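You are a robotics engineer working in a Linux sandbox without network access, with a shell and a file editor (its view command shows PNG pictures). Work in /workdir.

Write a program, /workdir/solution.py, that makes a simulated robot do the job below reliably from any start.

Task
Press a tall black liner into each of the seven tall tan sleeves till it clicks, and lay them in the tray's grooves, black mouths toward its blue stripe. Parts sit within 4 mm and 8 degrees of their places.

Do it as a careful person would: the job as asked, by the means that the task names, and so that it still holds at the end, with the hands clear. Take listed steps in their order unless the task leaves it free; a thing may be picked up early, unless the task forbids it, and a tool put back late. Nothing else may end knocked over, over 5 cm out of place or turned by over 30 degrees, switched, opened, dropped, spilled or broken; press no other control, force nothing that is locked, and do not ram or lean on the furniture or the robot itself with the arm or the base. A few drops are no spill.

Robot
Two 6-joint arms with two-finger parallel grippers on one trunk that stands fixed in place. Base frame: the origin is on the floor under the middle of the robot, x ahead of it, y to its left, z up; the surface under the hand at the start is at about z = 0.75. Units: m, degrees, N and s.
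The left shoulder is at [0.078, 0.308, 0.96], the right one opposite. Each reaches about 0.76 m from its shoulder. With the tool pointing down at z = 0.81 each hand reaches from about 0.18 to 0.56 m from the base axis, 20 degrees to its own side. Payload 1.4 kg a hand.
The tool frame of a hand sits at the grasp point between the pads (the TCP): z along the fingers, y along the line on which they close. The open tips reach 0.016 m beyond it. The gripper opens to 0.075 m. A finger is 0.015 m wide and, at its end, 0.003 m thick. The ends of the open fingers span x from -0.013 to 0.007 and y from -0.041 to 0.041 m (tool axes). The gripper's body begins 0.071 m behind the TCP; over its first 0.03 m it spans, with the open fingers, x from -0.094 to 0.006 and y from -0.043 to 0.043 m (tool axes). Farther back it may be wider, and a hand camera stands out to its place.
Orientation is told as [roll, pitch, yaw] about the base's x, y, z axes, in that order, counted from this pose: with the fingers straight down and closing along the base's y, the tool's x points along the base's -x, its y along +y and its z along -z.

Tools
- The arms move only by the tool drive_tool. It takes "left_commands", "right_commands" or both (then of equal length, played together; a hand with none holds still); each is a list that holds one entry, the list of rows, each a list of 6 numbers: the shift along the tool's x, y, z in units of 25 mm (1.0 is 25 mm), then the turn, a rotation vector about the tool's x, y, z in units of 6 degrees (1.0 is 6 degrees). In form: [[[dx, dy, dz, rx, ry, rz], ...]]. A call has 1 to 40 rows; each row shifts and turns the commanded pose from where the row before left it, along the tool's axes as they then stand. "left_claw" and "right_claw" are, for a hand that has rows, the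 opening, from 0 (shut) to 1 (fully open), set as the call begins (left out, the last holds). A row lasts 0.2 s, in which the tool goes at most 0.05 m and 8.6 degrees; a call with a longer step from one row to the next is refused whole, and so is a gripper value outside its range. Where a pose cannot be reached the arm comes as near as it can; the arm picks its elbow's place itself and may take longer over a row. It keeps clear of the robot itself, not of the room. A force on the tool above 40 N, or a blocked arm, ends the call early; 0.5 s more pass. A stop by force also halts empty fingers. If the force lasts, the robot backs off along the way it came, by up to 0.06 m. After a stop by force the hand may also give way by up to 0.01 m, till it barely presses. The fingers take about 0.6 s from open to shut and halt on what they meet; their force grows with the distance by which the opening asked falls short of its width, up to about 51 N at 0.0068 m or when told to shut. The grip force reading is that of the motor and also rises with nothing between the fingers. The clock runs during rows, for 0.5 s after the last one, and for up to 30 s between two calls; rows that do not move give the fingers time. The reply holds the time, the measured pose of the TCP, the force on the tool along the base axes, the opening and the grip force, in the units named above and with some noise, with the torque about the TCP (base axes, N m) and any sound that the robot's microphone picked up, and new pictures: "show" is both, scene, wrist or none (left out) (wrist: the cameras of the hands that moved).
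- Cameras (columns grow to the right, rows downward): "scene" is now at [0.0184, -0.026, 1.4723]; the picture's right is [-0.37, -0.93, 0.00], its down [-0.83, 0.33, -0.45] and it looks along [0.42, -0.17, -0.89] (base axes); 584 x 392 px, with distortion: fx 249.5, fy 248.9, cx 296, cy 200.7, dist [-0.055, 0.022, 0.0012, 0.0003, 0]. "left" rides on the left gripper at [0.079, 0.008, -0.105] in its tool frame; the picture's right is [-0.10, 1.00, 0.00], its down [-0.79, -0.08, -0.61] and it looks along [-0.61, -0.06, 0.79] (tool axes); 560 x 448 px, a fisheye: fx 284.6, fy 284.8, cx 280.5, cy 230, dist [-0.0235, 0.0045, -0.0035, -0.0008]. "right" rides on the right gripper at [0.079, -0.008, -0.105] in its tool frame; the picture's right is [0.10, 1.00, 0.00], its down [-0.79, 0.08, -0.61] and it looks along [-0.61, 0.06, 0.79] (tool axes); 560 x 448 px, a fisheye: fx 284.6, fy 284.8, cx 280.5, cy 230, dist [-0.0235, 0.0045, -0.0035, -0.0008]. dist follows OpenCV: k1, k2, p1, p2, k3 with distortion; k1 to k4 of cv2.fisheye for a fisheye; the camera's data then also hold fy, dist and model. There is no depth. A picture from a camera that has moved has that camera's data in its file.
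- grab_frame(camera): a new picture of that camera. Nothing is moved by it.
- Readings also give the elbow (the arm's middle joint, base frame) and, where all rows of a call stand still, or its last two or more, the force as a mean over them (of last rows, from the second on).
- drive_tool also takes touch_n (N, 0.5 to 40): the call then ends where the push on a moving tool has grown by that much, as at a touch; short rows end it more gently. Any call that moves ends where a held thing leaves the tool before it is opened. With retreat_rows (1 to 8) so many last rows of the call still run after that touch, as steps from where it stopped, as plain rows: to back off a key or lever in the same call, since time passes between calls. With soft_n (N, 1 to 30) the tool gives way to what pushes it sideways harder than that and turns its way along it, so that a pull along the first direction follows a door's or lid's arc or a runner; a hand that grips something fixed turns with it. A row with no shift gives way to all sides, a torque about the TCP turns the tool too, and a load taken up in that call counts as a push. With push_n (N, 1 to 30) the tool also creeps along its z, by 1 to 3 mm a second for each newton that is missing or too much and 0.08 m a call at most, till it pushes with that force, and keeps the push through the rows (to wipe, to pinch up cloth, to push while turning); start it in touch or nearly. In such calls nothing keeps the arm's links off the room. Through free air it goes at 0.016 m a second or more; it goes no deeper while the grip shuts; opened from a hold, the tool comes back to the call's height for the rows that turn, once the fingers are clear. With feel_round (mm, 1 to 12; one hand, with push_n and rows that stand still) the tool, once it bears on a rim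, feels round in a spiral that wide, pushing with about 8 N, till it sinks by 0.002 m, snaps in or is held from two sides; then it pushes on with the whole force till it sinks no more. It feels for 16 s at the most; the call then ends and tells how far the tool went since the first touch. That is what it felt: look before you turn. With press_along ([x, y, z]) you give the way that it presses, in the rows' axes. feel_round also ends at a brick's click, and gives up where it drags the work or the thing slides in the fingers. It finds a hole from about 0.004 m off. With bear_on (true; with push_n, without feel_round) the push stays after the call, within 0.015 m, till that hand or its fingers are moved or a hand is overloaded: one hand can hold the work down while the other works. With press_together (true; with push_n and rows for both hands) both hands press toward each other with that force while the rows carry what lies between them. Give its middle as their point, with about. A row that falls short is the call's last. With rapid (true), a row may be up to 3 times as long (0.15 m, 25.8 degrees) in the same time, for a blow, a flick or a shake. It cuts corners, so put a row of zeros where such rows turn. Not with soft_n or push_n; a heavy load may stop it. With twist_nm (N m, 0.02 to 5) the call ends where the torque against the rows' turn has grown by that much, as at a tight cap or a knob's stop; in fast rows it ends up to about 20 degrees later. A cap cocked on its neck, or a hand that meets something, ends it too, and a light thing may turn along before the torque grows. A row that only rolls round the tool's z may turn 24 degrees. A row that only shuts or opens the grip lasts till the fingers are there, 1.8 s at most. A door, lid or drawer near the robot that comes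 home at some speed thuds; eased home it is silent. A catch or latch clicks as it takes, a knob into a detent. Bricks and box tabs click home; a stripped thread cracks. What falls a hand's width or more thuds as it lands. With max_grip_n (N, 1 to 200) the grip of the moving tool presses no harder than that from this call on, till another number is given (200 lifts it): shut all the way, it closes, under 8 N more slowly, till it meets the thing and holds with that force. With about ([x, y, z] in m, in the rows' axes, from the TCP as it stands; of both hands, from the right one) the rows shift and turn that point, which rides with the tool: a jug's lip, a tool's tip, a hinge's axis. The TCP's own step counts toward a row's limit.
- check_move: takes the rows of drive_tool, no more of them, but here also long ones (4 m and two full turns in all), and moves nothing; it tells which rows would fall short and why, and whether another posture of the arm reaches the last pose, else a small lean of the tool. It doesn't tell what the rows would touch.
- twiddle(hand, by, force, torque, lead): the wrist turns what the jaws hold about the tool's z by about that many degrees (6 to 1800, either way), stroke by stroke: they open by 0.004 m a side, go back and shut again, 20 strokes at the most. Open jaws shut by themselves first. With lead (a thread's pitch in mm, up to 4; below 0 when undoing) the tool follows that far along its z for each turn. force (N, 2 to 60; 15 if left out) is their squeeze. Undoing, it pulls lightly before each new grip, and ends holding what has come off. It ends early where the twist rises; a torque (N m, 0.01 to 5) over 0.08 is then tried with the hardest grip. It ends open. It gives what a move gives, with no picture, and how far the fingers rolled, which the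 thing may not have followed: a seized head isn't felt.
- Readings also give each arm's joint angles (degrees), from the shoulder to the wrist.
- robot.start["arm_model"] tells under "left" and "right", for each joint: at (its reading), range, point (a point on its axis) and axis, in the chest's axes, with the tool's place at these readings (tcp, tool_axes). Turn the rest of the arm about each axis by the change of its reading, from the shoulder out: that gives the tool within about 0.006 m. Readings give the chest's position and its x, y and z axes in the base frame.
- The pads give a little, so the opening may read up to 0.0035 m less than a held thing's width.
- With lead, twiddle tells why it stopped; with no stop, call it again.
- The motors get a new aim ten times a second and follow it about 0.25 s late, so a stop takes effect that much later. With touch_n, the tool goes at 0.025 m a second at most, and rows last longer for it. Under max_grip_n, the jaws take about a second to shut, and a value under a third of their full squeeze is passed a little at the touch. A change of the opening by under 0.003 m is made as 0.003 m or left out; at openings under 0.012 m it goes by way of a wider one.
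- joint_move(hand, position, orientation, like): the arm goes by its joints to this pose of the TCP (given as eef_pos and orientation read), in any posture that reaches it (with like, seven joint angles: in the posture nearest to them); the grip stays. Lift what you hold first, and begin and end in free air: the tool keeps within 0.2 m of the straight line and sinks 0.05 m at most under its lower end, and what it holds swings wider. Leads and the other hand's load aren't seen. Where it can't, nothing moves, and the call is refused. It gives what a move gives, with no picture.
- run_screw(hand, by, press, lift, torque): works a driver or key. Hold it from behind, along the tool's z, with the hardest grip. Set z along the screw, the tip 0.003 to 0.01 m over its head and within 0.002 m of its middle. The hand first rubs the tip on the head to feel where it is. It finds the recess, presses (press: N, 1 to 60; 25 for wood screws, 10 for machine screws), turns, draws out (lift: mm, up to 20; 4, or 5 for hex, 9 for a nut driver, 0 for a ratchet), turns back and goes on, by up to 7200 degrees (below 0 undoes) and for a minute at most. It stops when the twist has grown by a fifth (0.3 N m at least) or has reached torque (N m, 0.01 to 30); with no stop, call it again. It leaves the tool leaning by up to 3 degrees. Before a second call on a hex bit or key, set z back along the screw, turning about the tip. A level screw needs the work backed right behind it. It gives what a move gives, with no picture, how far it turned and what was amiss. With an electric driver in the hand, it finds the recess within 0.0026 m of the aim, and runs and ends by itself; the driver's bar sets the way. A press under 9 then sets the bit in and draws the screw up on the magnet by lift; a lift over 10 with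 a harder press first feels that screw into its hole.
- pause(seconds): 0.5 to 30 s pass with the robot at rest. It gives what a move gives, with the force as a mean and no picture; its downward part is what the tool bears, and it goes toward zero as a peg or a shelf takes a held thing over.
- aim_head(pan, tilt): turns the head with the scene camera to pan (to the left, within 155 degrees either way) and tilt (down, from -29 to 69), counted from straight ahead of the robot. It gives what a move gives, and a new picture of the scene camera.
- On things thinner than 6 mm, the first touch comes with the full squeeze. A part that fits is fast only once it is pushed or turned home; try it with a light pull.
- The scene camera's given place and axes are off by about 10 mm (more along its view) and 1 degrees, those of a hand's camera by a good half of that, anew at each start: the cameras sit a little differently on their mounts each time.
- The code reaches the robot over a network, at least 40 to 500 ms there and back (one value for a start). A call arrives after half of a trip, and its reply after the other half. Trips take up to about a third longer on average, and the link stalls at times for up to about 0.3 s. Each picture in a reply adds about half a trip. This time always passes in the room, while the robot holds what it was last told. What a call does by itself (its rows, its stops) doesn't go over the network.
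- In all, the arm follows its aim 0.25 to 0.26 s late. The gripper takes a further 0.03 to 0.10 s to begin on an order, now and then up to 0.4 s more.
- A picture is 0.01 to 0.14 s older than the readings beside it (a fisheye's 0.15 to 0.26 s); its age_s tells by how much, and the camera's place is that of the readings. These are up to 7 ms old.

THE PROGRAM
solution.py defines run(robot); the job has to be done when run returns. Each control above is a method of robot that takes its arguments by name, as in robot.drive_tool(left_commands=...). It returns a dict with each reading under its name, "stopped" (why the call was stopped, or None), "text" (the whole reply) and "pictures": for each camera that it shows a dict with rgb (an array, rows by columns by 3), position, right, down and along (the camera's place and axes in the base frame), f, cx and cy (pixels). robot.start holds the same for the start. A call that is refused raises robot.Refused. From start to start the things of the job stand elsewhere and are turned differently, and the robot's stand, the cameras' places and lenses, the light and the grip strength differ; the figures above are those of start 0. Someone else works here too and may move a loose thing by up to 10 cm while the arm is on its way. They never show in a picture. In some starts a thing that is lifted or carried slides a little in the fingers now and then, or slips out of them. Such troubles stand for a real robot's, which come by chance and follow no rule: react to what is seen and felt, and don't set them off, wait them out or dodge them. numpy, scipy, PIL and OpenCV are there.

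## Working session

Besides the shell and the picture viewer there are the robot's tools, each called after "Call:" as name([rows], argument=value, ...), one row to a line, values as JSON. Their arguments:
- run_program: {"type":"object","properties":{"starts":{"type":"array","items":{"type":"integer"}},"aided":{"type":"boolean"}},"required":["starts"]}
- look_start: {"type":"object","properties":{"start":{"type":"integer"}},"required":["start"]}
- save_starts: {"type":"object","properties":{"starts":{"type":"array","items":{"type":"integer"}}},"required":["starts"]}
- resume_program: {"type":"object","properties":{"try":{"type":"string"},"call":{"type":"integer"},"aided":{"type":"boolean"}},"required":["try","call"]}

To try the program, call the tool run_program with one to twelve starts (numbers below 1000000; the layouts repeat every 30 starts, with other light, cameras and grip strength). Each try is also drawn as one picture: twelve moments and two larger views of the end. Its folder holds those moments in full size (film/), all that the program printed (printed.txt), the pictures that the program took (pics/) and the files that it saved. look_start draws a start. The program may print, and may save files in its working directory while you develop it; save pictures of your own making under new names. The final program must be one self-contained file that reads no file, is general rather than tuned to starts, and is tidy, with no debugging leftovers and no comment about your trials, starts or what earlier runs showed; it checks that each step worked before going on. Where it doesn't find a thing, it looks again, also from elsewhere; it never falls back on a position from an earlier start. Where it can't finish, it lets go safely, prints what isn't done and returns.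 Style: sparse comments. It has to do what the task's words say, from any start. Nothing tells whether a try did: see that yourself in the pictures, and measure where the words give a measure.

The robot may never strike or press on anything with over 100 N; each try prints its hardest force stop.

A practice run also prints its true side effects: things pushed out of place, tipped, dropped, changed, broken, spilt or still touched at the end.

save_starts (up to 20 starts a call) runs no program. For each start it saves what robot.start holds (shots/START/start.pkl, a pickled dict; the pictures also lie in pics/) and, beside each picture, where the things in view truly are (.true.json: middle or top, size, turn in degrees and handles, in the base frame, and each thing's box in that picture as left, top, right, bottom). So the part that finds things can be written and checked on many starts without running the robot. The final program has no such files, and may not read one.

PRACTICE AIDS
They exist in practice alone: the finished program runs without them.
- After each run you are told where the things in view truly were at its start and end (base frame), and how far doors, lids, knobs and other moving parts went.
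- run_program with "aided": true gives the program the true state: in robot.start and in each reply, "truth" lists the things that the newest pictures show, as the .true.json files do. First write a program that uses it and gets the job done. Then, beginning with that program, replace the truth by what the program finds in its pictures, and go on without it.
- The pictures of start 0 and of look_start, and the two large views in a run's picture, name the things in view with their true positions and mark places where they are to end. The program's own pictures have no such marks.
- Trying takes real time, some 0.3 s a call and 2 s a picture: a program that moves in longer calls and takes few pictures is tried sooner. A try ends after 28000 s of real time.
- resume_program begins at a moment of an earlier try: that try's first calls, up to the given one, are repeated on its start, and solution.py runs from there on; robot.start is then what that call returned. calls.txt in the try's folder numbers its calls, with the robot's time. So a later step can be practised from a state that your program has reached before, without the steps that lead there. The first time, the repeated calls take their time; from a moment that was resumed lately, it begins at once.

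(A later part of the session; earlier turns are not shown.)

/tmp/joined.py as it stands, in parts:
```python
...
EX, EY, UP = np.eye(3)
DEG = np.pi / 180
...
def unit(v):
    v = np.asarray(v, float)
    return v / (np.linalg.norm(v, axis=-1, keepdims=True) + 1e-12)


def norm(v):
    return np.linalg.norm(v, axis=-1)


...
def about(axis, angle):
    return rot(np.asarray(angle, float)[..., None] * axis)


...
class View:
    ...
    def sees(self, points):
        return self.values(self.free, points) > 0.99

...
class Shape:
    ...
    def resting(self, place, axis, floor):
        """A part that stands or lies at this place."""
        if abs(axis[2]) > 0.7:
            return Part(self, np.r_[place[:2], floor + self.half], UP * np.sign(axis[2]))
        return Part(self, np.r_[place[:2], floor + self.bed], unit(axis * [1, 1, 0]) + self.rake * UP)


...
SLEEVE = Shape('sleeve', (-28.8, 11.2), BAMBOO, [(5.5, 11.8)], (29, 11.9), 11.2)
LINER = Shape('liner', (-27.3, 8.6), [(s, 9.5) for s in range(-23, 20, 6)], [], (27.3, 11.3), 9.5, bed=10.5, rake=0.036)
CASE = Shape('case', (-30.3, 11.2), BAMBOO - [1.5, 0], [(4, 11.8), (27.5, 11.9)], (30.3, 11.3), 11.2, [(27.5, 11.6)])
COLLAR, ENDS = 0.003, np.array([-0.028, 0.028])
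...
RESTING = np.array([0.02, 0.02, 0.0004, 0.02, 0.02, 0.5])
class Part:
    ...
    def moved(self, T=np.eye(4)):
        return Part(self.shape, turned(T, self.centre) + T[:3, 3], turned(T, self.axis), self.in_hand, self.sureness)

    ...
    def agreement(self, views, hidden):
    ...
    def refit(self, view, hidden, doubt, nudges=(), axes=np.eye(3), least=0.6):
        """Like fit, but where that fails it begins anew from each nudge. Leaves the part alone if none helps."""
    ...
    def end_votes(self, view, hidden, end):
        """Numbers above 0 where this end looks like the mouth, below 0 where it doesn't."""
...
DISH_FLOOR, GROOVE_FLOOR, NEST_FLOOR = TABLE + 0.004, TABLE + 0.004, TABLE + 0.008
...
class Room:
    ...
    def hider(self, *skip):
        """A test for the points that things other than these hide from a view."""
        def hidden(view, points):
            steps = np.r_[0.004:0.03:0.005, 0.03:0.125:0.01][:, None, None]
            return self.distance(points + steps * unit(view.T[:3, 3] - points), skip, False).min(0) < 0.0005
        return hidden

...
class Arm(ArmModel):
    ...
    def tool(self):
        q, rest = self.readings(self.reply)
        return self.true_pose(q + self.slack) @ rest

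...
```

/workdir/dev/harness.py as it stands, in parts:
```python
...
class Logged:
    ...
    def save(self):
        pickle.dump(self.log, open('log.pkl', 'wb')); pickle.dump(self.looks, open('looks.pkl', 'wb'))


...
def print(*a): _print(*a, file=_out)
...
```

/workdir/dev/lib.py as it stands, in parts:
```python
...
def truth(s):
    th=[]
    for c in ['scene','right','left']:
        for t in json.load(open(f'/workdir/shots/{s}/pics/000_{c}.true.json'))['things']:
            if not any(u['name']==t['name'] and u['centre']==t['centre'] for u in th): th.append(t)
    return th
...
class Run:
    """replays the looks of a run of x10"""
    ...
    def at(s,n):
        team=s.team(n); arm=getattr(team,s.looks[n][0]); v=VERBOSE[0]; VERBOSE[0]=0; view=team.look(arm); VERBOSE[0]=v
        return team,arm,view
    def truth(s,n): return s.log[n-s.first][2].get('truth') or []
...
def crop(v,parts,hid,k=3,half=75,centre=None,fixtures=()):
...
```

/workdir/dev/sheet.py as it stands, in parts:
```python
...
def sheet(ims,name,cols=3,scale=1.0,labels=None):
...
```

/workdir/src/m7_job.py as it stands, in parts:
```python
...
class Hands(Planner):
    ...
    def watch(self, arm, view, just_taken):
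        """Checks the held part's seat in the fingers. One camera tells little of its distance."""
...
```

```bash
cd /workdir/runs/031_start2033; grep -v '] look\|^--- \|] down\|] closed' out.txt | awk '/^\[(8[5-9][0-9]|9[0-9][0-9]|1[0-2][0-9][0-9])\]/{p=1} p' | cut -c1-150 | head -64
```

```text
[853] confirmed case [1.0, 1.0] [1.83, -0.89, 0.22] 3.63 4.3 
      truth sleeve [0.337, -0.353, 0.762] tilt 90 yaw -168.0
      truth  liner [0.336, -0.349, 0.762] tilt 90 yaw -168.0
[853] fetch 2.03 right case [325.83, -356.89, 761.72] [-0.18, 0.98, -0.01] grip [-0.94, -0.0, 0.34] [11.9, 0.0, 0.12] 0.02 [-28.35, 33.71, 29.21, 36.1
[854] confirmed case [1.0, 1.0] [-0.18, -0.0, 0.21] 4.3 4.97 
[860] held 1.0 [0.64, 1.0] [-4.21, -0.08, 8.82] [0.94, -0.0, 0.34] 4.97
      truth sleeve [0.337, -0.354, 0.808] tilt 90 yaw -168.0
      truth  liner [0.336, -0.349, 0.808] tilt 90 yaw -168.0
[860] deliver 5.54 [324.0, -356.0, 761.5] [-0.17, 0.98, 0.0] [-28.51, 34.11, 29.65, 35.73, 16.63, 50.82]
[861] held 1.0 [0.64, 1.0] [-4.21, -0.08, 8.82] [0.94, -0.0, 0.34] 4.97
[862] held 1.0 [0.64, 1.0] [-4.21, -0.08, 8.82] [0.94, -0.0, 0.34] 4.97
[868] confirmed case [1.0, 1.0] [0.1, -0.76, 0.2] 4.97 5.63 
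[868] fetch 2.03 right case [324.1, -356.76, 761.7] [-0.17, 0.98, -0.01] grip [-0.94, -0.0, 0.34] [11.9, 0.0, 0.12] 0.02 [-28.58, 33.56, 29.59, 36.07,
[869] confirmed case [1.0, 1.0] [-0.03, -0.11, 0.22] 5.63 6.3 
[875] held 1.0 [0.64, 1.0] [-3.93, -0.03, 10.25] [0.94, -0.0, 0.34] 6.3
[875] deliver 1.43 [282.52, -65.76, 769.5] [-1.0, 0.02, 0.0] [37.18, 45.23, 5.37, 51.77, 14.22, 37.7]
[876] held 1.0 [0.64, 1.0] [-3.93, -0.03, 10.25] [0.94, -0.0, 0.34] 6.3
[877] held 0.74 [0.64, 0.74] [-3.93, -0.03, 10.25] [0.94, -0.0, 0.34] 6.3
[885] confirmed case [0.89, 0.91] [0.15, -0.06, 0.16] 6.3 6.97 
      truth d tray [0.285, -0.02, 0.756] tilt 0 yaw -90.0
      truth sleeve [0.286, 0.113, 0.766] tilt 90 yaw 90.0
      truth sleeve [0.286, 0.025, 0.766] tilt 90 yaw -90.0
      truth sleeve [0.286, -0.151, 0.766] tilt 90 yaw 90.0
      truth sleeve [0.286, -0.063, 0.766] tilt 90 yaw -90.0
      truth sleeve [0.286, -0.02, 0.766] tilt 90 yaw -90.0
      truth  liner [0.281, 0.025, 0.766] tilt 90 yaw -90.0
      truth  liner [0.281, -0.02, 0.766] tilt 90 yaw 90.0
      truth  liner [0.281, 0.113, 0.766] tilt 90 yaw -90.0
      truth  liner [0.282, -0.151, 0.766] tilt 90 yaw 90.0
      truth  liner [0.282, -0.063, 0.766] tilt 90 yaw -90.0
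[885] fetch 3.64 right sleeve [249.76, -310.23, 761.67] [0.17, -0.98, -0.01] grip [-0.87, -0.0, -0.5] [9.36, 0.0, 16.3] 0.02 [-34.94, 32.43, 42.71, 34
[886] confirmed sleeve [1.0, 0.96] [-1.32, 0.16, 0.19] 9.01 9.01 
[892] held 0.9 [0.71, 0.9] [11.31, -0.05, 15.82] [-0.87, 0.0, -0.5] 9.01
[892] INJECT slide sleeve 9.8 0
      truth sleeve [0.258, -0.306, 0.808] tilt 90 yaw 12.0
      truth  liner [0.257, -0.301, 0.808] tilt 90 yaw -168.0
[892] deliver 3.32 [427.74, -48.47, 787.0] [0.0, 0.0, 1.0] [18.7, 58.99, -19.4, 67.11, 60.28, -111.74]
[894] held 0.31 [0.71, 0.9] [11.54, -0.09, 15.88] [-0.9, 0.01, -0.43] 9.01
the sleeve slid in the fingers
      truth sleeve [0.43, -0.039, 0.814] tilt 165 yaw -90.0
      truth  liner [0.43, -0.04, 0.809] tilt 165 yaw 16.0
[894] deliver 5.35 [564.0, -344.0, 761.5] [-0.17, 0.98, 0.0] [10.51, 62.22, -23.57, 47.59, -24.08, -88.03]
[895] held 0.9 [0.71, 0.9] [11.54, -0.09, 15.88] [-0.9, 0.01, -0.43] 9.01
[896] held 0.95 [0.71, 0.95] [11.54, -0.09, 15.88] [-0.9, 0.01, -0.43] 9.01
[902] confirmed sleeve [1.0, 0.96] [1.34, -1.99, 0.27] 9.01 9.01 
      truth sleeve [0.574, -0.333, 0.762] tilt 90 yaw -169.0
      truth  liner [0.575, -0.337, 0.762] tilt 90 yaw 11.0
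[902] fetch 1.81 right sleeve [565.34, -345.99, 761.77] [-0.17, 0.99, 0.0] grip [-0.71, -0.0, -0.71] [9.76, 0.0, 26.25] 0.02 [8.33, 59.91, -23.47, 47.
[904] confirmed sleeve [1.0, 0.89] [0.11, -1.53, 0.32] 9.01 8.66 
[911] held 1.0 [0.5, 1.0] [-13.51, 0.04, 23.54] [0.71, -0.0, -0.71] 8.24
      truth sleeve [0.574, -0.333, 0.809] tilt 90 yaw -170.0
      truth  liner [0.575, -0.338, 0.809] tilt 90 yaw 11.0
[911] deliver 0.21 [427.75, -48.47, 787.0] [0.0, 0.0, 1.0] [14.94, 52.36, -2.92, 42.68, 46.79, 83.49]
[912] held 1.0 [0.5, 1.0] [-13.51, 0.04, 23.54] [0.71, -0.0, -0.71] 7.57
[913] held 1.0 [0.5, 1.0] [-13.51, 0.04, 23.54] [0.71, -0.0, -0.71] 6.9
[918] entry [-3.64, -0.83, 4.26] [-3.26, 0.03, -2.47] [-0.42, 0.21, -5.68] [-0.25, -0.14, -8.89] [-1.19, -0.22, -9.1]
[921] confirmed sleeve [0.67, 0.33] [0.04, 0.32, 0.76] 0.3 0.37 FLIPPED
the sleeve does not sit in the nest as it should; looking again
surveyed 7 [('c', 286, 108), ('c', 285, 64), ('c', 284, 21), ('c', 280, -155), ('c', 282, -25), ('c', 282, -67)]
      truth sleeve [0.43, -0.04, 0.79] tilt 180 yaw -99.0
surveyed 7 [('c', 286, 108), ('c', 285, 65), ('c', 284, 21), ('c', 280, -155), ('c', 282, -25), ('c', 282, -68), ('s', 427, -48)]
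[970] fetch 34.33 right sleeve [427.47, -47.91, 793.0] [0.0, -0.0, -1.0] grip [-0.87, -0.0, 0.5] [9.36, 0.0, -19.3] 0.02 [25.84, 26.65, 47.46, -43.7, 
[972] confirmed sleeve [0.8, 1.0] [0.1, -0.09, -1.98] 2.3 2.3 
[979] held 0.94 [0.64, 0.94] [11.79, -0.1, 17.78] [0.87, -0.0, 0.5] 2.3
```

```bash
cd /workdir/runs/031_start2022; grep  'INJECT\|^[a-z]\|not confirmed\|pressed\|FLIP\|rack' out.txt | cut -c1-170 | head -120
```

```text
      truth r rack [0.49, -0.275, 0.758] tilt 0 yaw -90.0
[72] pressed 25 [0.7, -0.3, 23.5] {'snap'}
something on the table has been moved; looking again
surveyed 1 [('s', 505, 84), ('s', 573, 51), ('s', 582, 104), ('s', 584, 158), ('s', 512, 148), ('l', 325, -300), ('l', 304, -355), ('l', 237, -77), ('l', 575, -231), ('l'
[153] pressed 20 [1.4, 2.1, 20.7] {'snap'}
[174] INJECT move sleeve [39.98 49.87  0.17]
[175] not confirmed [1.0, 0.0] [-1319.0, 1320.0]
the sleeve is not where it was; looking again
surveyed 2 [('s', 506, 84), ('s', 573, 52), ('s', 582, 105), ('s', 512, 148), ('l', 325, -299), ('l', 305, -355), ('l', 237, -77), ('l', 576, -230), ('l', 529, -136), ('c
[219] INJECT drop liner at [0.4791, -0.0955, 0.8442]
the liner slipped out of the right hand; looking again
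surveyed 2 [('s', 506, 84), ('s', 573, 51), ('s', 583, 104), ('s', 512, 148), ('l', 325, -300), ('l', 305, -355), ('l', 237, -77), ('l', 576, -230), ('c', 341, 41), ('c',
[268] not confirmed [0.6, 0.0] [-1250.0, 1251.0]
the sleeve does not sit in the nest as it should; looking again
surveyed 2 [('s', 573, 52), ('s', 582, 105), ('s', 512, 148), ('l', 325, -300), ('l', 305, -355), ('l', 237, -77), ('l', 576, -230), ('c', 341, 41), ('c', 333, -91), ('s'
[361] pressed 20 [-0.1, 1.5, 20.7] {'snap'}
[370] INJECT shift tray [ 21.35 -20.68  -7.34]
something on the table has been moved; looking again
surveyed 3 [('s', 574, 52), ('s', 512, 149), ('l', 325, -300), ('l', 305, -355), ('l', 237, -77), ('c', 341, 41), ('c', 333, -91), ('s', 401, -105), ('s', 464, -144)]
[425] INJECT slide sleeve -8.7 0
[439] not confirmed [0.6, 0.08] [702.1199951171875, 1349.0]
the sleeve does not sit in the nest as it should; looking again
surveyed 3 [('s', 512, 147), ('l', 305, -355), ('l', 237, -78), ('c', 341, 40), ('c', 333, -92), ('s', 401, -105), ('s', 464, -144), ('c', 326, -224), ('l', 325, -300)]
[475] INJECT drop sleeve at [0.4887, -0.0509, 0.8435]
the sleeve slipped out of the right hand; looking again
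surveyed 3 [('l', 305, -355), ('l', 237, -78), ('c', 341, 41), ('c', 333, -91), ('s', 401, -105), ('s', 464, -144), ('c', 326, -224), ('l', 325, -300), ('s', 650, -66)]
the sleeve slid in the fingers
[540] INJECT drop sleeve at [0.4561, -0.0942, 0.7994]
the sleeve slipped out of the right hand; looking again
surveyed 3 [('l', 305, -355), ('c', 333, 41), ('c', 327, -91), ('c', 325, -224), ('l', 326, -300), ('s', 650, -66)]
[566] INJECT shift tray [-58.74 -24.6   -4.47]
something on the table has been moved; looking again
surveyed 3 [('l', 305, -355), ('c', 331, 41), ('c', 326, -92), ('c', 324, -224), ('l', 325, -300), ('s', 449, -106), ('s', 415, -70), ('s', 391, -104), ('l', 236, -78)]
[596] INJECT slide sleeve 9.4 0
the sleeve slid in the fingers
      truth r rack [0.45, -0.443, 0.758] tilt 0 yaw -89.0
[625] INJECT shift tray [ 15.53 -16.73   6.69]
something on the table has been moved; looking again
surveyed 3 [('l', 305, -355), ('c', 331, 41), ('c', 327, -91), ('c', 324, -224), ('l', 325, -299), ('s', 415, -69), ('s', 391, -104), ('l', 237, -77), ('s', 492, -253), (
[697] pressed 20 [-4.0, -2.3, 19.4] {'snap'}
[762] INJECT drop liner at [0.4707, -0.0898, 0.8391]
the liner slipped out of the right hand; looking again
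surveyed 4 [('c', 332, 41), ('c', 327, -91), ('c', 324, -223), ('s', 416, -69), ('s', 391, -104), ('l', 237, -78), ('c', 332, -4)]
the right hand did not get where it was sent; looking again
the right hand did not get where it was sent; looking again
surveyed 4 [('c', 330, 41), ('c', 326, -92), ('c', 323, -224), ('s', 390, -105), ('l', 237, -77), ('c', 330, -4)]
something on the table has been moved; looking again
surveyed 4 [('c', 330, 41), ('c', 326, -91), ('c', 323, -224), ('s', 390, -105), ('l', 237, -77), ('c', 330, -3), ('s', 469, -63)]
[878] INJECT shift dish [  1.28 -14.46  -1.19]
[923] pressed 27 [0.7, 1.0, 27.0] {'snap'}
[943] not confirmed [1.0, 0.0] [2002.9300537109375, 5042.0]
the sleeve is not where it was; looking again
surveyed 5 [('c', 330, 41), ('c', 326, -91), ('c', 323, -223), ('s', 390, -105), ('c', 330, -3), ('c', 325, -178), ('s', 465, -53)]
[979] INJECT drop sleeve at [0.4489, 0.086, 0.8187]
the sleeve slipped out of the left hand; looking again
surveyed 5 [('c', 330, 41), ('c', 326, -91), ('c', 323, -223), ('s', 390, -105), ('c', 330, -3), ('c', 325, -178), ('s', 458, 65)]
[1042] confirmed sleeve [0.64, 0.71] [0.14, 0.15, 0.21] 0.3 0.37 FLIPPED
the sleeve does not sit in the nest as it should; looking again
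surveyed 5 [('c', 330, 41), ('c', 326, -91), ('c', 323, -223), ('s', 390, -105), ('c', 330, -3), ('c', 325, -178), ('s', 475, -97), ('l', 403, -271)]
[1110] INJECT slide sleeve 3.5 5
[1124] INJECT drop sleeve at [0.4825, -0.0846, 0.8144]
[1140] INJECT drop liner at [0.4827, -0.0977, 0.8938]
the liner slipped out of the right hand; looking again
surveyed 5 [('c', 330, 41), ('c', 326, -91), ('c', 323, -224), ('s', 390, -105), ('c', 330, -3), ('c', 325, -179)]
the right hand did not get where it was sent; looking again
surveyed 5 [('c', 330, 41), ('c', 326, -92), ('c', 323, -224), ('c', 330, -4), ('c', 325, -179)]
[1223] not confirmed [0.6, 0.0] [-1773.0, 1774.0]
the sleeve does not sit in the nest as it should; looking again
surveyed 5 [('c', 330, 41), ('c', 326, -91), ('c', 323, -223), ('c', 330, -3), ('c', 325, -178), ('s', 429, -54), ('s', 467, -53)]
[1286] not confirmed [0.6, 0.25] [-800.4099731445312, 1342.0]
the sleeve does not sit in the nest as it should; looking again
finished 5 calls 1288 clock 4072.0 cpu 278.384361212
```

```bash
cd /workdir/dev; cat k2.py k3.py sheet.py; cat > n1.py <<'E'
from lib import *
# crops of the nest in the survey after a call
ims=[]
for a in sys.argv[2:]:
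    s,n=map(int,a.split(':')); R=Run(f'{sys.argv[1]}_start{s}')
    ks=[k for k in sorted(R.looks) if k>n][:18]; c=0
    for k in ks:
        team,arm,view=R.at(k); p=SLEEVE.resting(team.room.nest.where,UP,NEST_FLOOR)
        if view.sees(p.at(np.array([-.03,0,.05]))).all() and norm(view.T[:3,3]-p.centre)<.4 and c<4:
            c+=1; ims.append(crop(view,[p],team.room.hider(),k=3,half=55,centre=p.at(.015)))
            if c==1: print(a,k,[(t['name'][-6:],t['centre'],t['tilt']) for t in R.truth(k) if 'tall' in t['name'] and norm(np.array(t['centre'][:2])-p.centre[:2])<.04])
    while c<4: c+=1; ims.append(np.zeros((330,330,3),np.uint8))
cv2.imwrite('/workdir/view/a.png',np.vstack([np.hstack(ims[i:i+4]) for i in range(0,len(ims),4)])[...,::-1])
E
OMP_NUM_THREADS=1 python n1.py 031 2022:219 2022:762 2022:1140 2005:684
```

```text
# crops round the known part nearest to a place: run:call:x:y ...
from lib import *
ims=[];L=[];runs={}
for a in sys.argv[2:]:
    s,n,x,y=a.split(':'); R=runs.setdefault(s,Run(f'{sys.argv[1]}_start{s}')); team,arm,v=R.at(int(n)); room=team.room
    p=min(room.parts,key=lambda p:norm(p.centre[:2]-[float(x),float(y)])); T=R.to_true(room,int(n)); q=p.moved(T)
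    t=min([t for t in R.truth(int(n)) if 'tall' in t['name']],key=lambda t:norm(q.centre-t['centre']),default=None)
    print(a,p.shape.name,p.agreement([v],room.hider(p)),t and (t['name'][-6:],(q.centre-t['centre'])*1e3,t['tilt']))
    ims.append(crop(v,[p],room.hider(p),3,60,None,room.fixtures)); L.append(a)
sheet(ims,'a',4,1,L)
# collar votes on parts that are known to be sleeves or cases
from lib import *
from multiprocessing import Pool
import os
def one(name):
    R=Run(name); rows=[]
    for n,(side,d) in sorted(R.looks.items()):
        team,arm,v=R.at(n); room=team.room
        for part in room.parts:
            hid=room.hider(part)
            if part.shape is LINER or norm(v.T[:3,3]-part.centre)>.4 or part.agreement([v],hid)[0]<.5: continue
            p=part.moved()
            if not p.refit(v,hid,RESTING,least=.7): continue
            case=Part(CASE,p.at((p.shape is SLEEVE)*.0015),p.axis)
            for end in (-1,1):
                for vote in case.end_votes(v,hid,end):
                    rows.append([p.shape is CASE,end,p.stands(),end*p.axis@unit(v.T[:3,3]-p.centre),norm(v.T[:3,3]-part.centre),vote,int(name[9:]),n,*p.centre[:2]])
    return rows
if __name__=='__main__':
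    names=[os.path.basename(d) for d in sorted(glob.glob(f'/workdir/runs/{sys.argv[1]}*')) if os.path.getsize(d+'/looks.pkl')>1000][:4]
    A=np.array([x for r in Pool(2).map(one,names) for x in r],float)
    for c in (0,1):
        for e in (-1,1):
            for st in (0,1):
                for lo,hi in((-1,.3),(.3,.7),(.7,1)):
                    a=A[(A[:,0]==c)&(A[:,1]==e)&(A[:,2]==st)&(A[:,3]>lo)&(A[:,3]<=hi)]
                    if len(a): print(('sleeve','case')[c],e,('lies','stands')[st],lo,len(a),np.percentile(a[:,5],[2,10,50,90,98]))
import pickle,sys,numpy as np,cv2
def pics(run):
    log=pickle.load(open(f'/workdir/runs/{run}/log.pkl','rb'))
    out=[]
    for i,(n,k,r) in enumerate(log):
        for c,p in (r.get('pictures') or {}).items(): out.append((i,c,p))
    return out
def sheet(ims,name,cols=3,scale=1.0,labels=None):
    ims=[cv2.resize(np.ascontiguousarray(i),None,fx=scale,fy=scale,interpolation=cv2.INTER_CUBIC if scale>1 else cv2.INTER_AREA) for i in ims]
    h=max(i.shape[0] for i in ims); w=max(i.shape[1] for i in ims)
    rows=(len(ims)+cols-1)//cols
    W=np.zeros((rows*h,cols*w,3),np.uint8)
    for k,i in enumerate(ims):
        if i.ndim==2: i=np.dstack([i]*3)
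        i=i.copy()
        if labels: cv2.putText(i,str(labels[k]),(4,16),0,0.55,(255,255,0),2)
        W[k//cols*h:k//cols*h+i.shape[0],k%cols*w:k%cols*w+i.shape[1]]=i
    cv2.imwrite(f'/workdir/view/{name}.png',W[...,::-1])
2022:219 229 [('sleeve', [0.48, -0.09, 0.787], 0), (' liner', [0.48, -0.09, 0.793], 0)]
2022:1140 1143 [('sleeve', [0.48, -0.09, 0.787], 0), (' liner', [0.48, -0.09, 0.793], 0)]
2005:684 695 [('sleeve', [0.48, 0.06, 0.787], 0), (' liner', [0.48, 0.06, 0.793], 0)]
```

View /workdir/view/a.png

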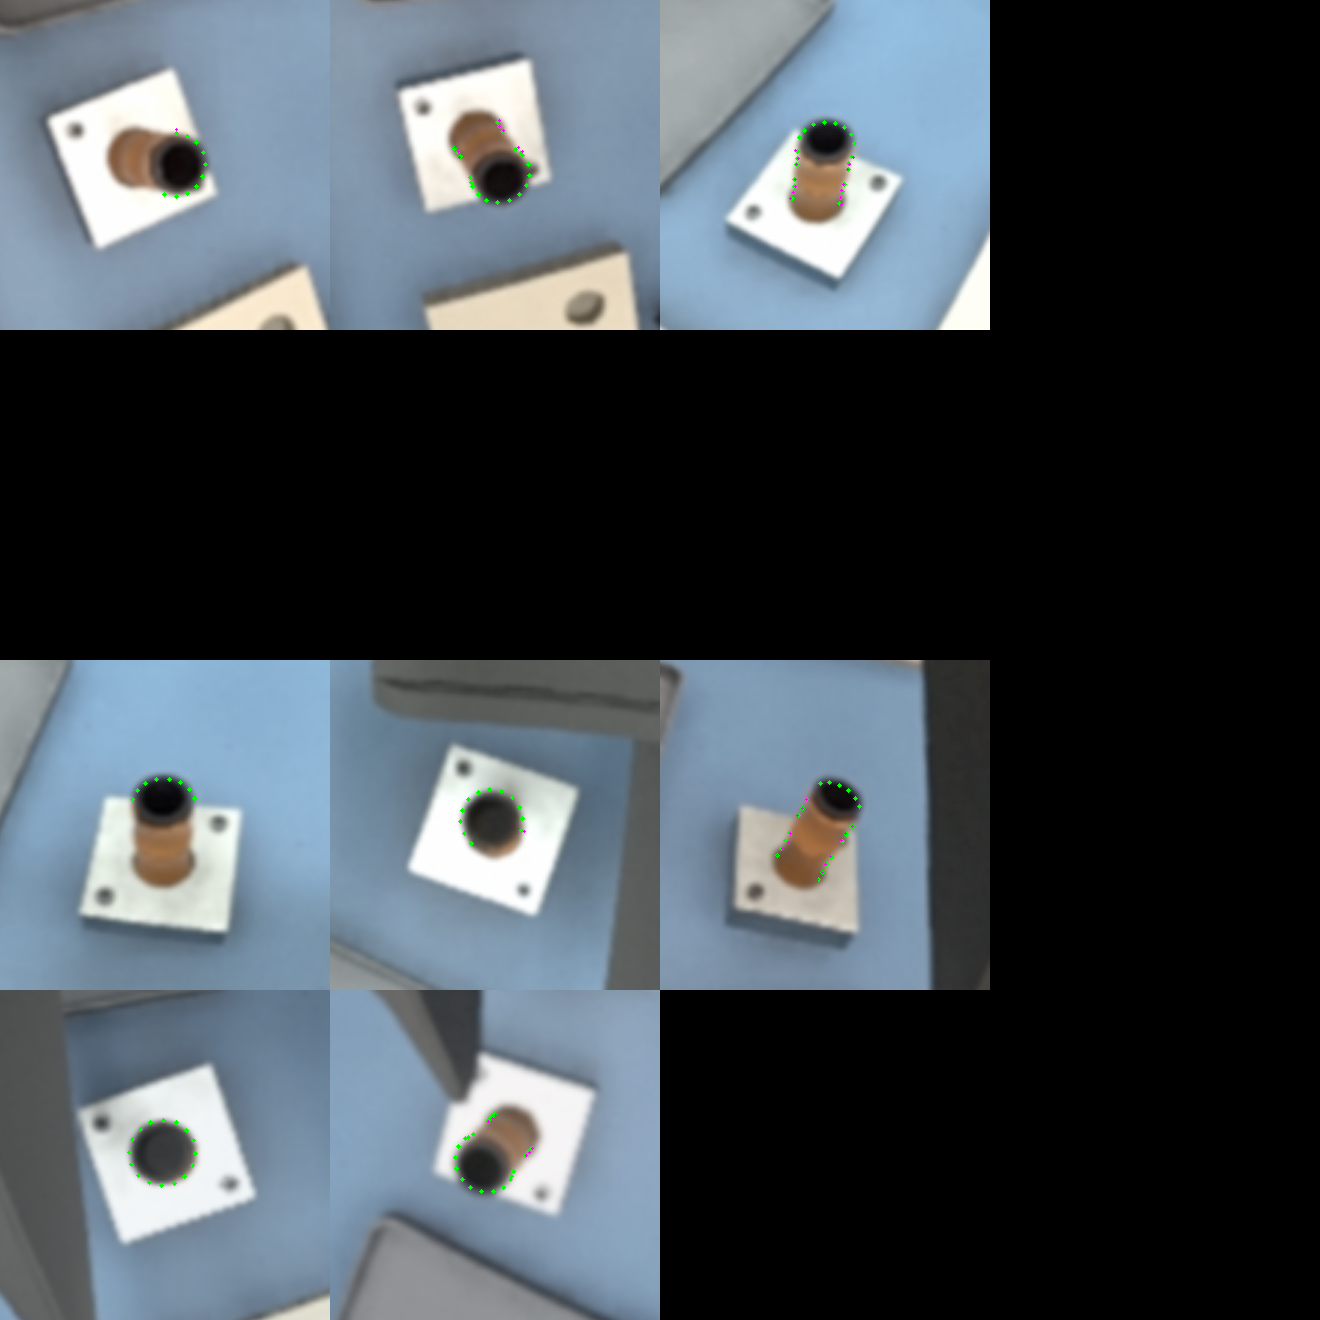

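```bash
cd /workdir/dev; ls -d ../runs/02[67]* ../runs/03* | xargs -n1 basename | tr '\n' ' '; time OMP_NUM_THREADS=1 python k3.py 027
```

```text
026_start0 026_start1 026_start2 026_start3 026_start4 026_start5 026_start7 026_start8 027_start10 027_start11 027_start12 027_start13 027_start14 027_start15 027_start16 027_start17 027_start18 027_start6 027_start7 027_start9 030_start1009 030_start1010 030_start1011 030_start1012 030_start1013 030_start1014 030_start1015 030_start1016 030_start1017 030_start1018 030_start1019 030_start1020 031_start2001 031_start2005 031_start2008 031_start2013 031_start2016 031_start2019 031_start2022 031_start2026 031_start2029 031_start2033 sleeve -1 lies -1 174 [-1.   -1.   -1.   -1.   -0.99]
sleeve -1 lies 0.3 9 [-1. -1. -1. -1. -1.]
sleeve -1 stands -1 31 [-1.   -1.   -1.   -0.9  -0.83]
sleeve 1 lies -1 114 [-1.   -1.   -1.   -0.3   0.03]
sleeve 1 lies 0.3 55 [-1.   -1.   -1.   -0.56 -0.31]
sleeve 1 lies 0.7 21 [-1. -1. -1. -1. -1.]
sleeve 1 stands -1 75 [-1.   -1.   -1.   -0.99 -0.71]
sleeve 1 stands 0.3 164 [-1.   -1.   -1.   -0.7  -0.07]
sleeve 1 stands 0.7 326 [-1.   -1.   -1.   -1.   -0.98]
case -1 lies -1 241 [-1. -1. -1. -1. -1.]
case -1 lies 0.3 33 [-1.   -1.   -1.   -1.   -0.97]
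case 1 lies -1 220 [-0.99 -0.37  1.    1.    1.  ]
case 1 lies 0.3 23 [-0.93 -0.88  1.    1.    1.  ]
case 1 lies 0.7 2 [1. 1. 1. 1. 1.]
case 1 stands -1 6 [1. 1. 1. 1. 1.]
case 1 stands 0.3 12 [1. 1. 1. 1. 1.]
case 1 stands 0.7 60 [0.99 1.   1.   1.   1.  ]
real	0m36.067s
user	1m7.515s
sys	0m0.632s
```

```bash
cd /workdir; sed -n 1,135p src/m1_view.py
```

```text
# ---------------------------------------------------------------- pictures and edge fits

FINGER_BACK = np.array([[6.9, 3.1, 14], [6.8, 4.3, 8], [6.8, 5.7, 0], [6.7, 7.5, -10], [6.9, 11.4, -20],
                        [6.9, 15.6, -30], [6.8, 20.0, -40], [7.1, 23.6, -50]]) / 1000
FINGER_SLOPE = np.array([[-10.1, 0.1, 10], [-19.2, 0.3, 0], [-28.9, 1.0, -10], [-37.6, 1.6, -20],
                         [-46.2, 2.1, -30]]) / 1000
FINGER_END = np.array([[7, 0, 16], [7, 3, 16], [-4, 0, 16], [-4, 3, 16]]) / 1000
FINGER_ROOT = np.array([[7, 25, -58], [7, 26, -68], [7, 3, -68], [-62, 3, -45], [-62, 25, -68]]) / 1000


def on_finger(points, opening, side):
    return (points + EY * opening / 2) * [1, side, 1]


def finger_pieces(opening):
    pieces = (np.vstack([FINGER_END, FINGER_BACK[:4], FINGER_SLOPE[:3]]),
              np.vstack([FINGER_BACK[3:], FINGER_SLOPE[2:], FINGER_ROOT]))
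    return [on_finger(piece, opening, side) for side in (-1, 1) for piece in pieces]


def finger_edges(opening):
    rows = []
    for side in (-1, 1):
        for line, outward in ((FINGER_BACK, side), (FINGER_SLOPE, -side)):
            line = on_finger(line, opening, side)
            rows += [(a + t * (b - a), unit(b - a), outward * EY) for a, b in zip(line, line[1:]) for t in (0.25, 0.75)]
        rows += 4 * [(on_finger(FINGER_END[:2].mean(0), opening, side), EY, np.array([0.6, 0, 0.8]))]
    return np.swapaxes(np.array(rows), 0, 1)


def sample(image, uv):
    flat = np.asarray(uv, np.float32).reshape(-1, 2)
    count = len(flat)
    flat = np.vstack([flat, np.zeros((-count % 1024 + 1024, 2), np.float32)]).reshape(-1, 1024, 2)
    values = cv2.remap(image, flat, None, cv2.INTER_LINEAR).reshape((-1,) + image.shape[2:])
    return values[:count].reshape(np.shape(uv)[:-1] + image.shape[2:])


def linearised(misfit, x, scale):
    """Robust normal equations of a function that takes a batch of parameter vectors."""
    r = misfit(x + np.vstack([np.zeros(len(x)), 1e-6 * np.eye(len(x))]))
    J = (r[1:] - r[0]) / 1e-6
    weighted = J / (scale ** 2 + 2 * r[0] ** 2)
    return weighted @ J.T, weighted @ r[0]


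class View:
    """A hand camera's picture. T is the camera's pose and tool the hand's; the pixels in unmasked show
    neither arm, those in free show nothing that the arms hold either."""

    def __init__(self, arm, reply, in_the_way=(), loads=()):
        picture = reply['pictures'][arm.side]
        self.arm, self.opening = arm, reply[arm.side + '_opening']
        self.joints, self.rest = arm.readings(reply)
        self.slack = np.zeros(6)
        self.focal = np.array([picture['f'], picture['fy']])
        self.middle = np.array([picture['cx'], picture['cy']])
        self.lens = np.r_[np.asarray(picture['dist'], float)[::-1], 1]
        self.rgb = cv2.GaussianBlur(picture['rgb'].astype(np.float32), (0, 0), 0.7)
        self.red, green, blue = cv2.split(self.rgb)
        self.light = np.maximum(self.red, blue)
        self.warmth, self.dark = self.red - blue, -self.light
        self.marks, self.finger_marks = {}, None
        self.in_the_way, self.loads = in_the_way, loads
        self.place()
        redness = (self.red + 1) / (np.maximum(green, blue) + 1)
        cast = np.median(np.append(redness[(self.free > 0) & (redness < 0.78)], 0.6)) / 0.6
        tint = np.maximum(np.maximum(green, blue) - self.red / cast, self.warmth) / (self.light + 12)
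        self.black = np.clip(2.7 - 3.7 * self.light / np.median(self.light[self.free > 0]), 0, 1) * np.clip(2.6 - 7 * tint, 0, 1)
        self.tan = np.clip(4 * self.warmth / (self.red + 20) - 0.6, 0, 1)
        self.either = np.maximum(self.black, self.tan)

    def place(self, margin=3):
        self.tool = self.arm.true_pose(self.joints + self.slack) @ self.rest
        self.T = self.tool @ self.arm.mount()
        self.lit = np.zeros(self.red.shape, np.uint8)
        cv2.circle(self.lit, tuple(int(c) for c in self.middle), int(1.06 * self.focal[0]), 1, -1)
        self.lit[:2], self.lit[-2:], self.lit[:, :2], self.lit[:, -2:] = 0, 0, 0, 0
        hands, loads = np.zeros((2,) + self.lit.shape, np.uint8)
        for piece in [*finger_pieces(self.opening), grid([-0.07, 0.007], np.linspace(-0.05, 0.05, 7), [-0.066, -0.09])]:
            self.fill(hands, carried(self.tool, piece))
        hands[int(self.pixels(carried(self.tool, np.array([[0.007, 0, -0.075]])))[0, 1]):] = 1
        for mask, pieces in ((hands, self.in_the_way), (loads, self.loads)):
            for piece in pieces:
                if unit(piece.mean(0) - self.T[:3, 3]) @ self.T[:3, 2] > 0.2:
                    self.fill(mask, piece)
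        disc = cv2.getStructuringElement(cv2.MORPH_ELLIPSE, (2 * margin + 1,) * 2)
        self.unmasked = (self.lit & (1 - cv2.dilate(hands, disc))).astype(np.float32)
        self.free = self.unmasked * (1 - cv2.dilate(loads, disc))

    def fill(self, mask, points, value=1):
        cv2.fillConvexPoly(mask, cv2.convexHull(np.round(self.pixels(points)).astype(np.int32)), value)

    def pixels(self, points, T=None):
        q = carried(inverse(self.T if T is None else T), np.asarray(points))
        r = np.hypot(q[..., 0], q[..., 1]) + 1e-12
        angle = np.minimum(np.arctan2(r, q[..., 2]), 1.4)
        return self.middle + self.focal * q[..., :2] * (angle * np.polyval(self.lens, angle ** 2) / r)[..., None]

    def values(self, image, points):
        return sample(image, self.pixels(points))

    def sees(self, points):
        return self.values(self.free, points) > 0.99

    def across(self, points, tangents, outward):
        """The pixels of edge points and their unit normals, pointing out of the thing."""
        at = self.pixels(points)
        normal = unit(self.pixels(points + 1e-4 * tangents) - at)[..., ::-1] * [1, -1]
        return at, normal * np.where(dot(normal, self.pixels(points + 1e-4 * outward) - at) < 0, -1, 1)[..., None]

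    def edges(self, image, at, normal, reach, least, mask=None, likeness=None):
        """Seeks along each normal where the image falls most, and with it the likeness if one is given.
        Gives: in view, found, and the pixel."""
        steps = np.arange(-reach - 1, reach + 1.01, 0.5)
        line = at[:, None] + normal[:, None] * steps[:, None]
        along = normal[:, None, ::-1] * [1, -1]
        profile = (sample(image, line - along) + sample(image, line) + sample(image, line + along)) / 3
        free = sample(self.free if mask is None else mask, line) > 0.99
        fall, weight = profile[:, :-2] - profile[:, 2:], np.ones((len(at), len(steps) - 2))
        if likeness is not None:
            inner, outer = (sample(likeness, line[:, 1:-1] + d * normal[:, None]) for d in (-2.5, 2.5))
            weight = inner * (1 - 0.75 * outer)
        fall = fall * (free[:, :-2] & free[:, 2:])
        crest = fall >= 0.98 * cv2.dilate(fall, np.ones((1, 3), np.uint8))
        best = np.clip(np.argmax(fall * crest * weight * (1 - 0.4 * (steps[1:-1] / reach) ** 2), 1), 1, len(steps) - 4)
        rows = np.arange(len(at))
        a, b, c = (fall[rows, best + k] for k in (-1, 0, 1))
        offset = steps[best + 1] + np.clip(0.25 * (a - c) / np.minimum(a - 2 * b + c, -1e-6), -0.5, 0.5)
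        seen = free[:, len(steps) // 2 - 2:len(steps) // 2 + 3].all(1)
        found = seen & (b * weight[rows, best] > least) & (b > 0.9 * np.maximum(a, c)) & (np.minimum(a, c) > 0)
        return seen, found, at + normal * offset[:, None]
```

```bash
cd /workdir/dev; cat > k5.py <<'E'
# crops of cases whose collar vote is negative
from lib import *
from multiprocessing import Pool
import os
def one(name):
    R=Run(name); rows=[]
    for n,(side,d) in sorted(R.looks.items()):
        team,arm,v=R.at(n); room=team.room
        for part in room.parts:
            hid=room.hider(part)
            if part.shape is not CASE or norm(v.T[:3,3]-part.centre)>.45 or part.agreement([v],hid)[0]<.5: continue
            p=part.moved()
            if not p.refit(v,hid,RESTING,least=.6): continue
            for vote in p.end_votes(v,hid,1):
                f=p.axis@unit(v.T[:3,3]-p.centre); far=norm(v.T[:3,3]-part.centre)
                im=None
                if vote<0:
                    im=np.hstack([crop(v,[],hid,4,28,p.at(.02)),crop(v,[p],hid,4,28,p.at(.02))])
                rows.append((vote,f,far,im,f'{name[9:]}:{n} {f:.1f} {far:.2f}'))
    return rows
if __name__=='__main__':
    names=[os.path.basename(d) for d in sorted(glob.glob(f'/workdir/runs/{sys.argv[1]}*')) if os.path.getsize(d+'/looks.pkl')>1000][:8]
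    A=[x for r in Pool(2).map(one,names) for x in r]
    B=np.array([a[:3] for a in A])
    for lo,hi in((0,.2),(.2,.3),(.3,.45)):
        for a,b in((-1,0),(0,.3),(.3,1)):
            x=B[(B[:,2]>lo)&(B[:,2]<=hi)&(B[:,1]>a)&(B[:,1]<=b),0]; print(lo,a,len(x),np.mean(x<0))
    bad=[a for a in A if a[3] is not None]; bad=bad[::max(1,len(bad)//18)][:18]
    sheet([a[3] for a in bad],'a',3,1,[a[4] for a in bad])
E
time OMP_NUM_THREADS=1 python k5.py 030
```

```text
0 -1 19 0.0
0 0 272 0.0
0 0.3 135 0.0
0.2 -1 45 0.08888888888888889
0.2 0 260 0.0038461538461538464
0.2 0.3 71 0.0
0.3 -1 95 0.6
0.3 0 104 0.27884615384615385
0.3 0.3 14 0.21428571428571427
real	1m3.013s
user	1m58.507s
sys	0m4.462s
```

View /workdir/view/a.png

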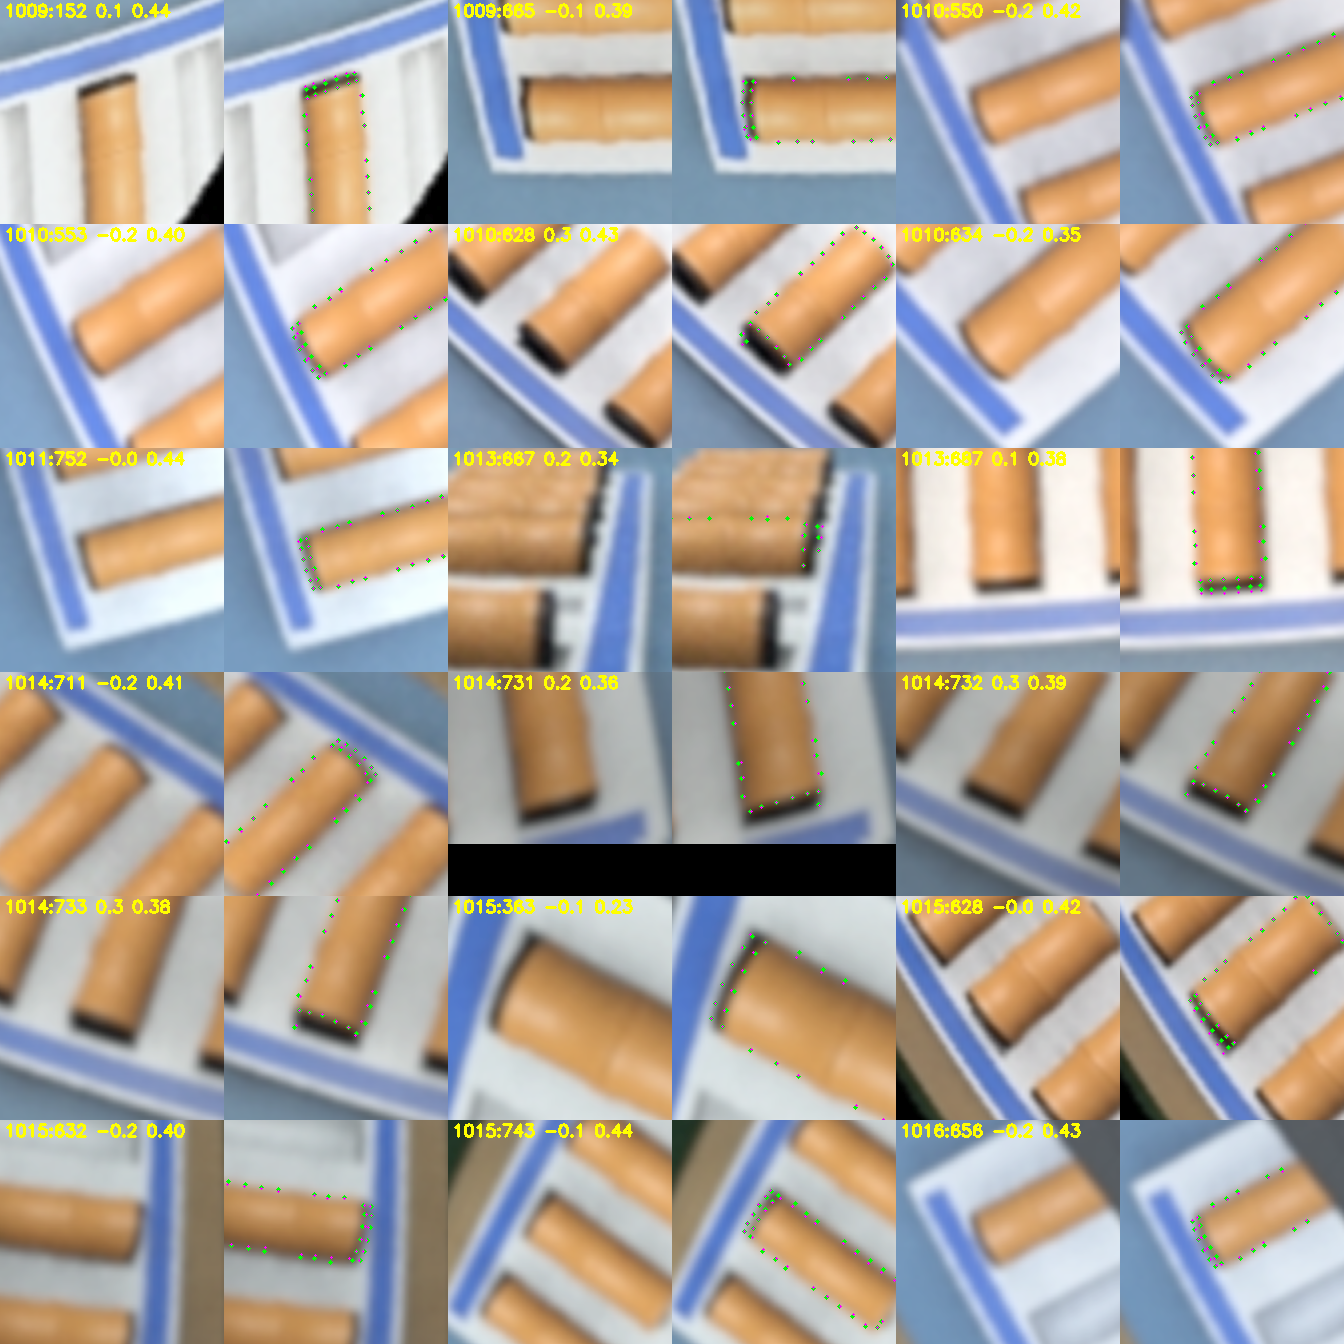

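```bash
cd /workdir/dev; cat > s1.py <<'E'
# belief slides on held looks of natural runs: how much error is left after watch
from lib import *
from multiprocessing import Pool
import os
def one(name):
    R=Run(name); rows=[]; rng=np.random.default_rng(1); prev=-9
    ns=[n for n,(side,d) in sorted(R.looks.items()) if d['arms'][side=='left'][3]]
    for i,n in enumerate(ns):
        first=not R.looks[max(k for k in R.looks if k<n)][1]['arms'][R.looks[n][0]=='left'][3]
        if first or i%2: continue
        team,arm,v=R.at(n); h0=arm.held.moved()
        hid=team.room.hider(); s0=h0.moved(v.tool).agreement([v],hid)
        for kind in range(4 if arm.width<.04 else 1):
            h=h0.moved(); d=a=g=0
            if kind==1: d=rng.choice([-1,1])*rng.uniform(.003,.01)
            if kind==2: a=rng.choice([-1,1])*rng.uniform(5,20)*DEG
            if kind==3: g=rng.uniform(.002,.007); a=rng.uniform(-8,8)*DEG
            M=about(EY,a); c=np.array([0,0,.008]); down=unit(v.tool[2,:3]*[1,0,1])
            h.centre,h.axis=c+M@(h.centre+d*h.axis-c)+g*down,M@h.axis
            e0=norm(h.at(ENDS)-h0.at(ENDS)).max(); arm.held=h; res=0
            try: team.watch(arm,v,False)
            except Slid: res=1
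            except Trouble: res=2
            if arm.held is None: arm.held=h
            s1=arm.held.moved(v.tool).agreement([v],hid)[1]
            rows.append([kind,[SLEEVE,LINER,CASE].index(h0.shape),e0,min(norm(arm.held.at(s*ENDS)-h0.at(ENDS)).max() for s in(1,-1)),res,s0[1],s1,int(name[9:]),n,d,a,g])
    return rows
if __name__=='__main__':
    names=[os.path.basename(d) for d in sorted(glob.glob(f'/workdir/runs/{sys.argv[1]}*')) if os.path.getsize(d+'/looks.pkl')>1000][:int(sys.argv[2])]
    A=np.array([x for r in Pool(2).map(one,names) for x in r],float); np.save('/tmp/s1.npy',A)
    for k in range(4):
        for s in range(3):
            a=A[(A[:,0]==k)&(A[:,1]==s)]
            print(['none','axial','turn','down'][k],'slc'[s],len(a),'before',np.percentile(a[:,2],50).round(4)*1e3,'after',np.percentile(a[:,3],[50,75,90,98])*1e3,'slid %.2f gaveup %.2f'%(np.mean(a[:,4]==1),np.mean(a[:,4]==2)),'bad unflagged %.2f'%np.mean((a[:,3]>.004)&(a[:,4]<2)),'share',np.percentile(a[:,6],[2,10,25]), 'share of bad',np.percentile(np.r_[a[a[:,3]>.004,6],0],[50,90]))
E
time OMP_NUM_THREADS=1 python s1.py 030 4
```

```text
none s 30 before 0.0 after [0.   0.   0.   3.07] slid 0.03 gaveup 0.00 bad unflagged 0.03 share [0.91 1.   1.  ] share of bad [0.5 0.9]
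none l 49 before 0.0 after [0. 0. 0. 0.] slid 0.00 gaveup 0.00 bad unflagged 0.00 share [0.58 0.69 0.81] share of bad [0. 0.]
none c 49 before 0.0 after [0. 0. 0. 0.] slid 0.00 gaveup 0.00 bad unflagged 0.00 share [0.73 0.86 0.96] share of bad [0. 0.]
axial s 30 before 6.0 after [ 4.57  7.95  9.65 12.52] slid 0.13 gaveup 0.00 bad unflagged 0.57 share [0.34 0.54 0.71] share of bad [0.8 1. ]
axial l 46 before 5.8999999999999995 after [ 4.96  7.48  8.51 10.36] slid 0.35 gaveup 0.00 bad unflagged 0.61 share [0.06 0.21 0.3 ] share of bad [0.4 1. ]
axial c 49 before 6.4 after [0.83 1.85 5.57 8.97] slid 0.71 gaveup 0.00 bad unflagged 0.16 share [0.35 0.9  1.  ] share of bad [0.93 1.  ]
turn s 30 before 10.3 after [ 2.38  7.21  9.48 13.6 ] slid 0.73 gaveup 0.00 bad unflagged 0.37 share [0.9  0.99 1.  ] share of bad [1. 1.]
turn l 46 before 7.7 after [0.83 4.68 7.38 9.48] slid 0.74 gaveup 0.00 bad unflagged 0.28 share [0.   0.08 0.82] share of bad [0.09 0.86]
turn c 49 before 7.9 after [0.84 2.51 6.33 8.62] slid 0.82 gaveup 0.00 bad unflagged 0.20 share [0.75 0.83 0.91] share of bad [0.81 0.96]
down s 30 before 6.0 after [3.47 5.28 7.62 9.01] slid 0.33 gaveup 0.00 bad unflagged 0.47 share [0.56 0.99 1.  ] share of bad [1. 1.]
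down l 46 before 6.8 after [4.61 5.62 6.74 7.4 ] slid 0.50 gaveup 0.00 bad unflagged 0.67 share [0.   0.21 0.81] share of bad [0.9  0.94]
down c 49 before 6.3 after [ 1.12  3.62  5.64 10.15] slid 0.71 gaveup 0.00 bad unflagged 0.18 share [0.37 0.62 0.92] share of bad [0.62 0.91]
real	0m16.333s
user	0m31.175s
sys	0m0.247s
```

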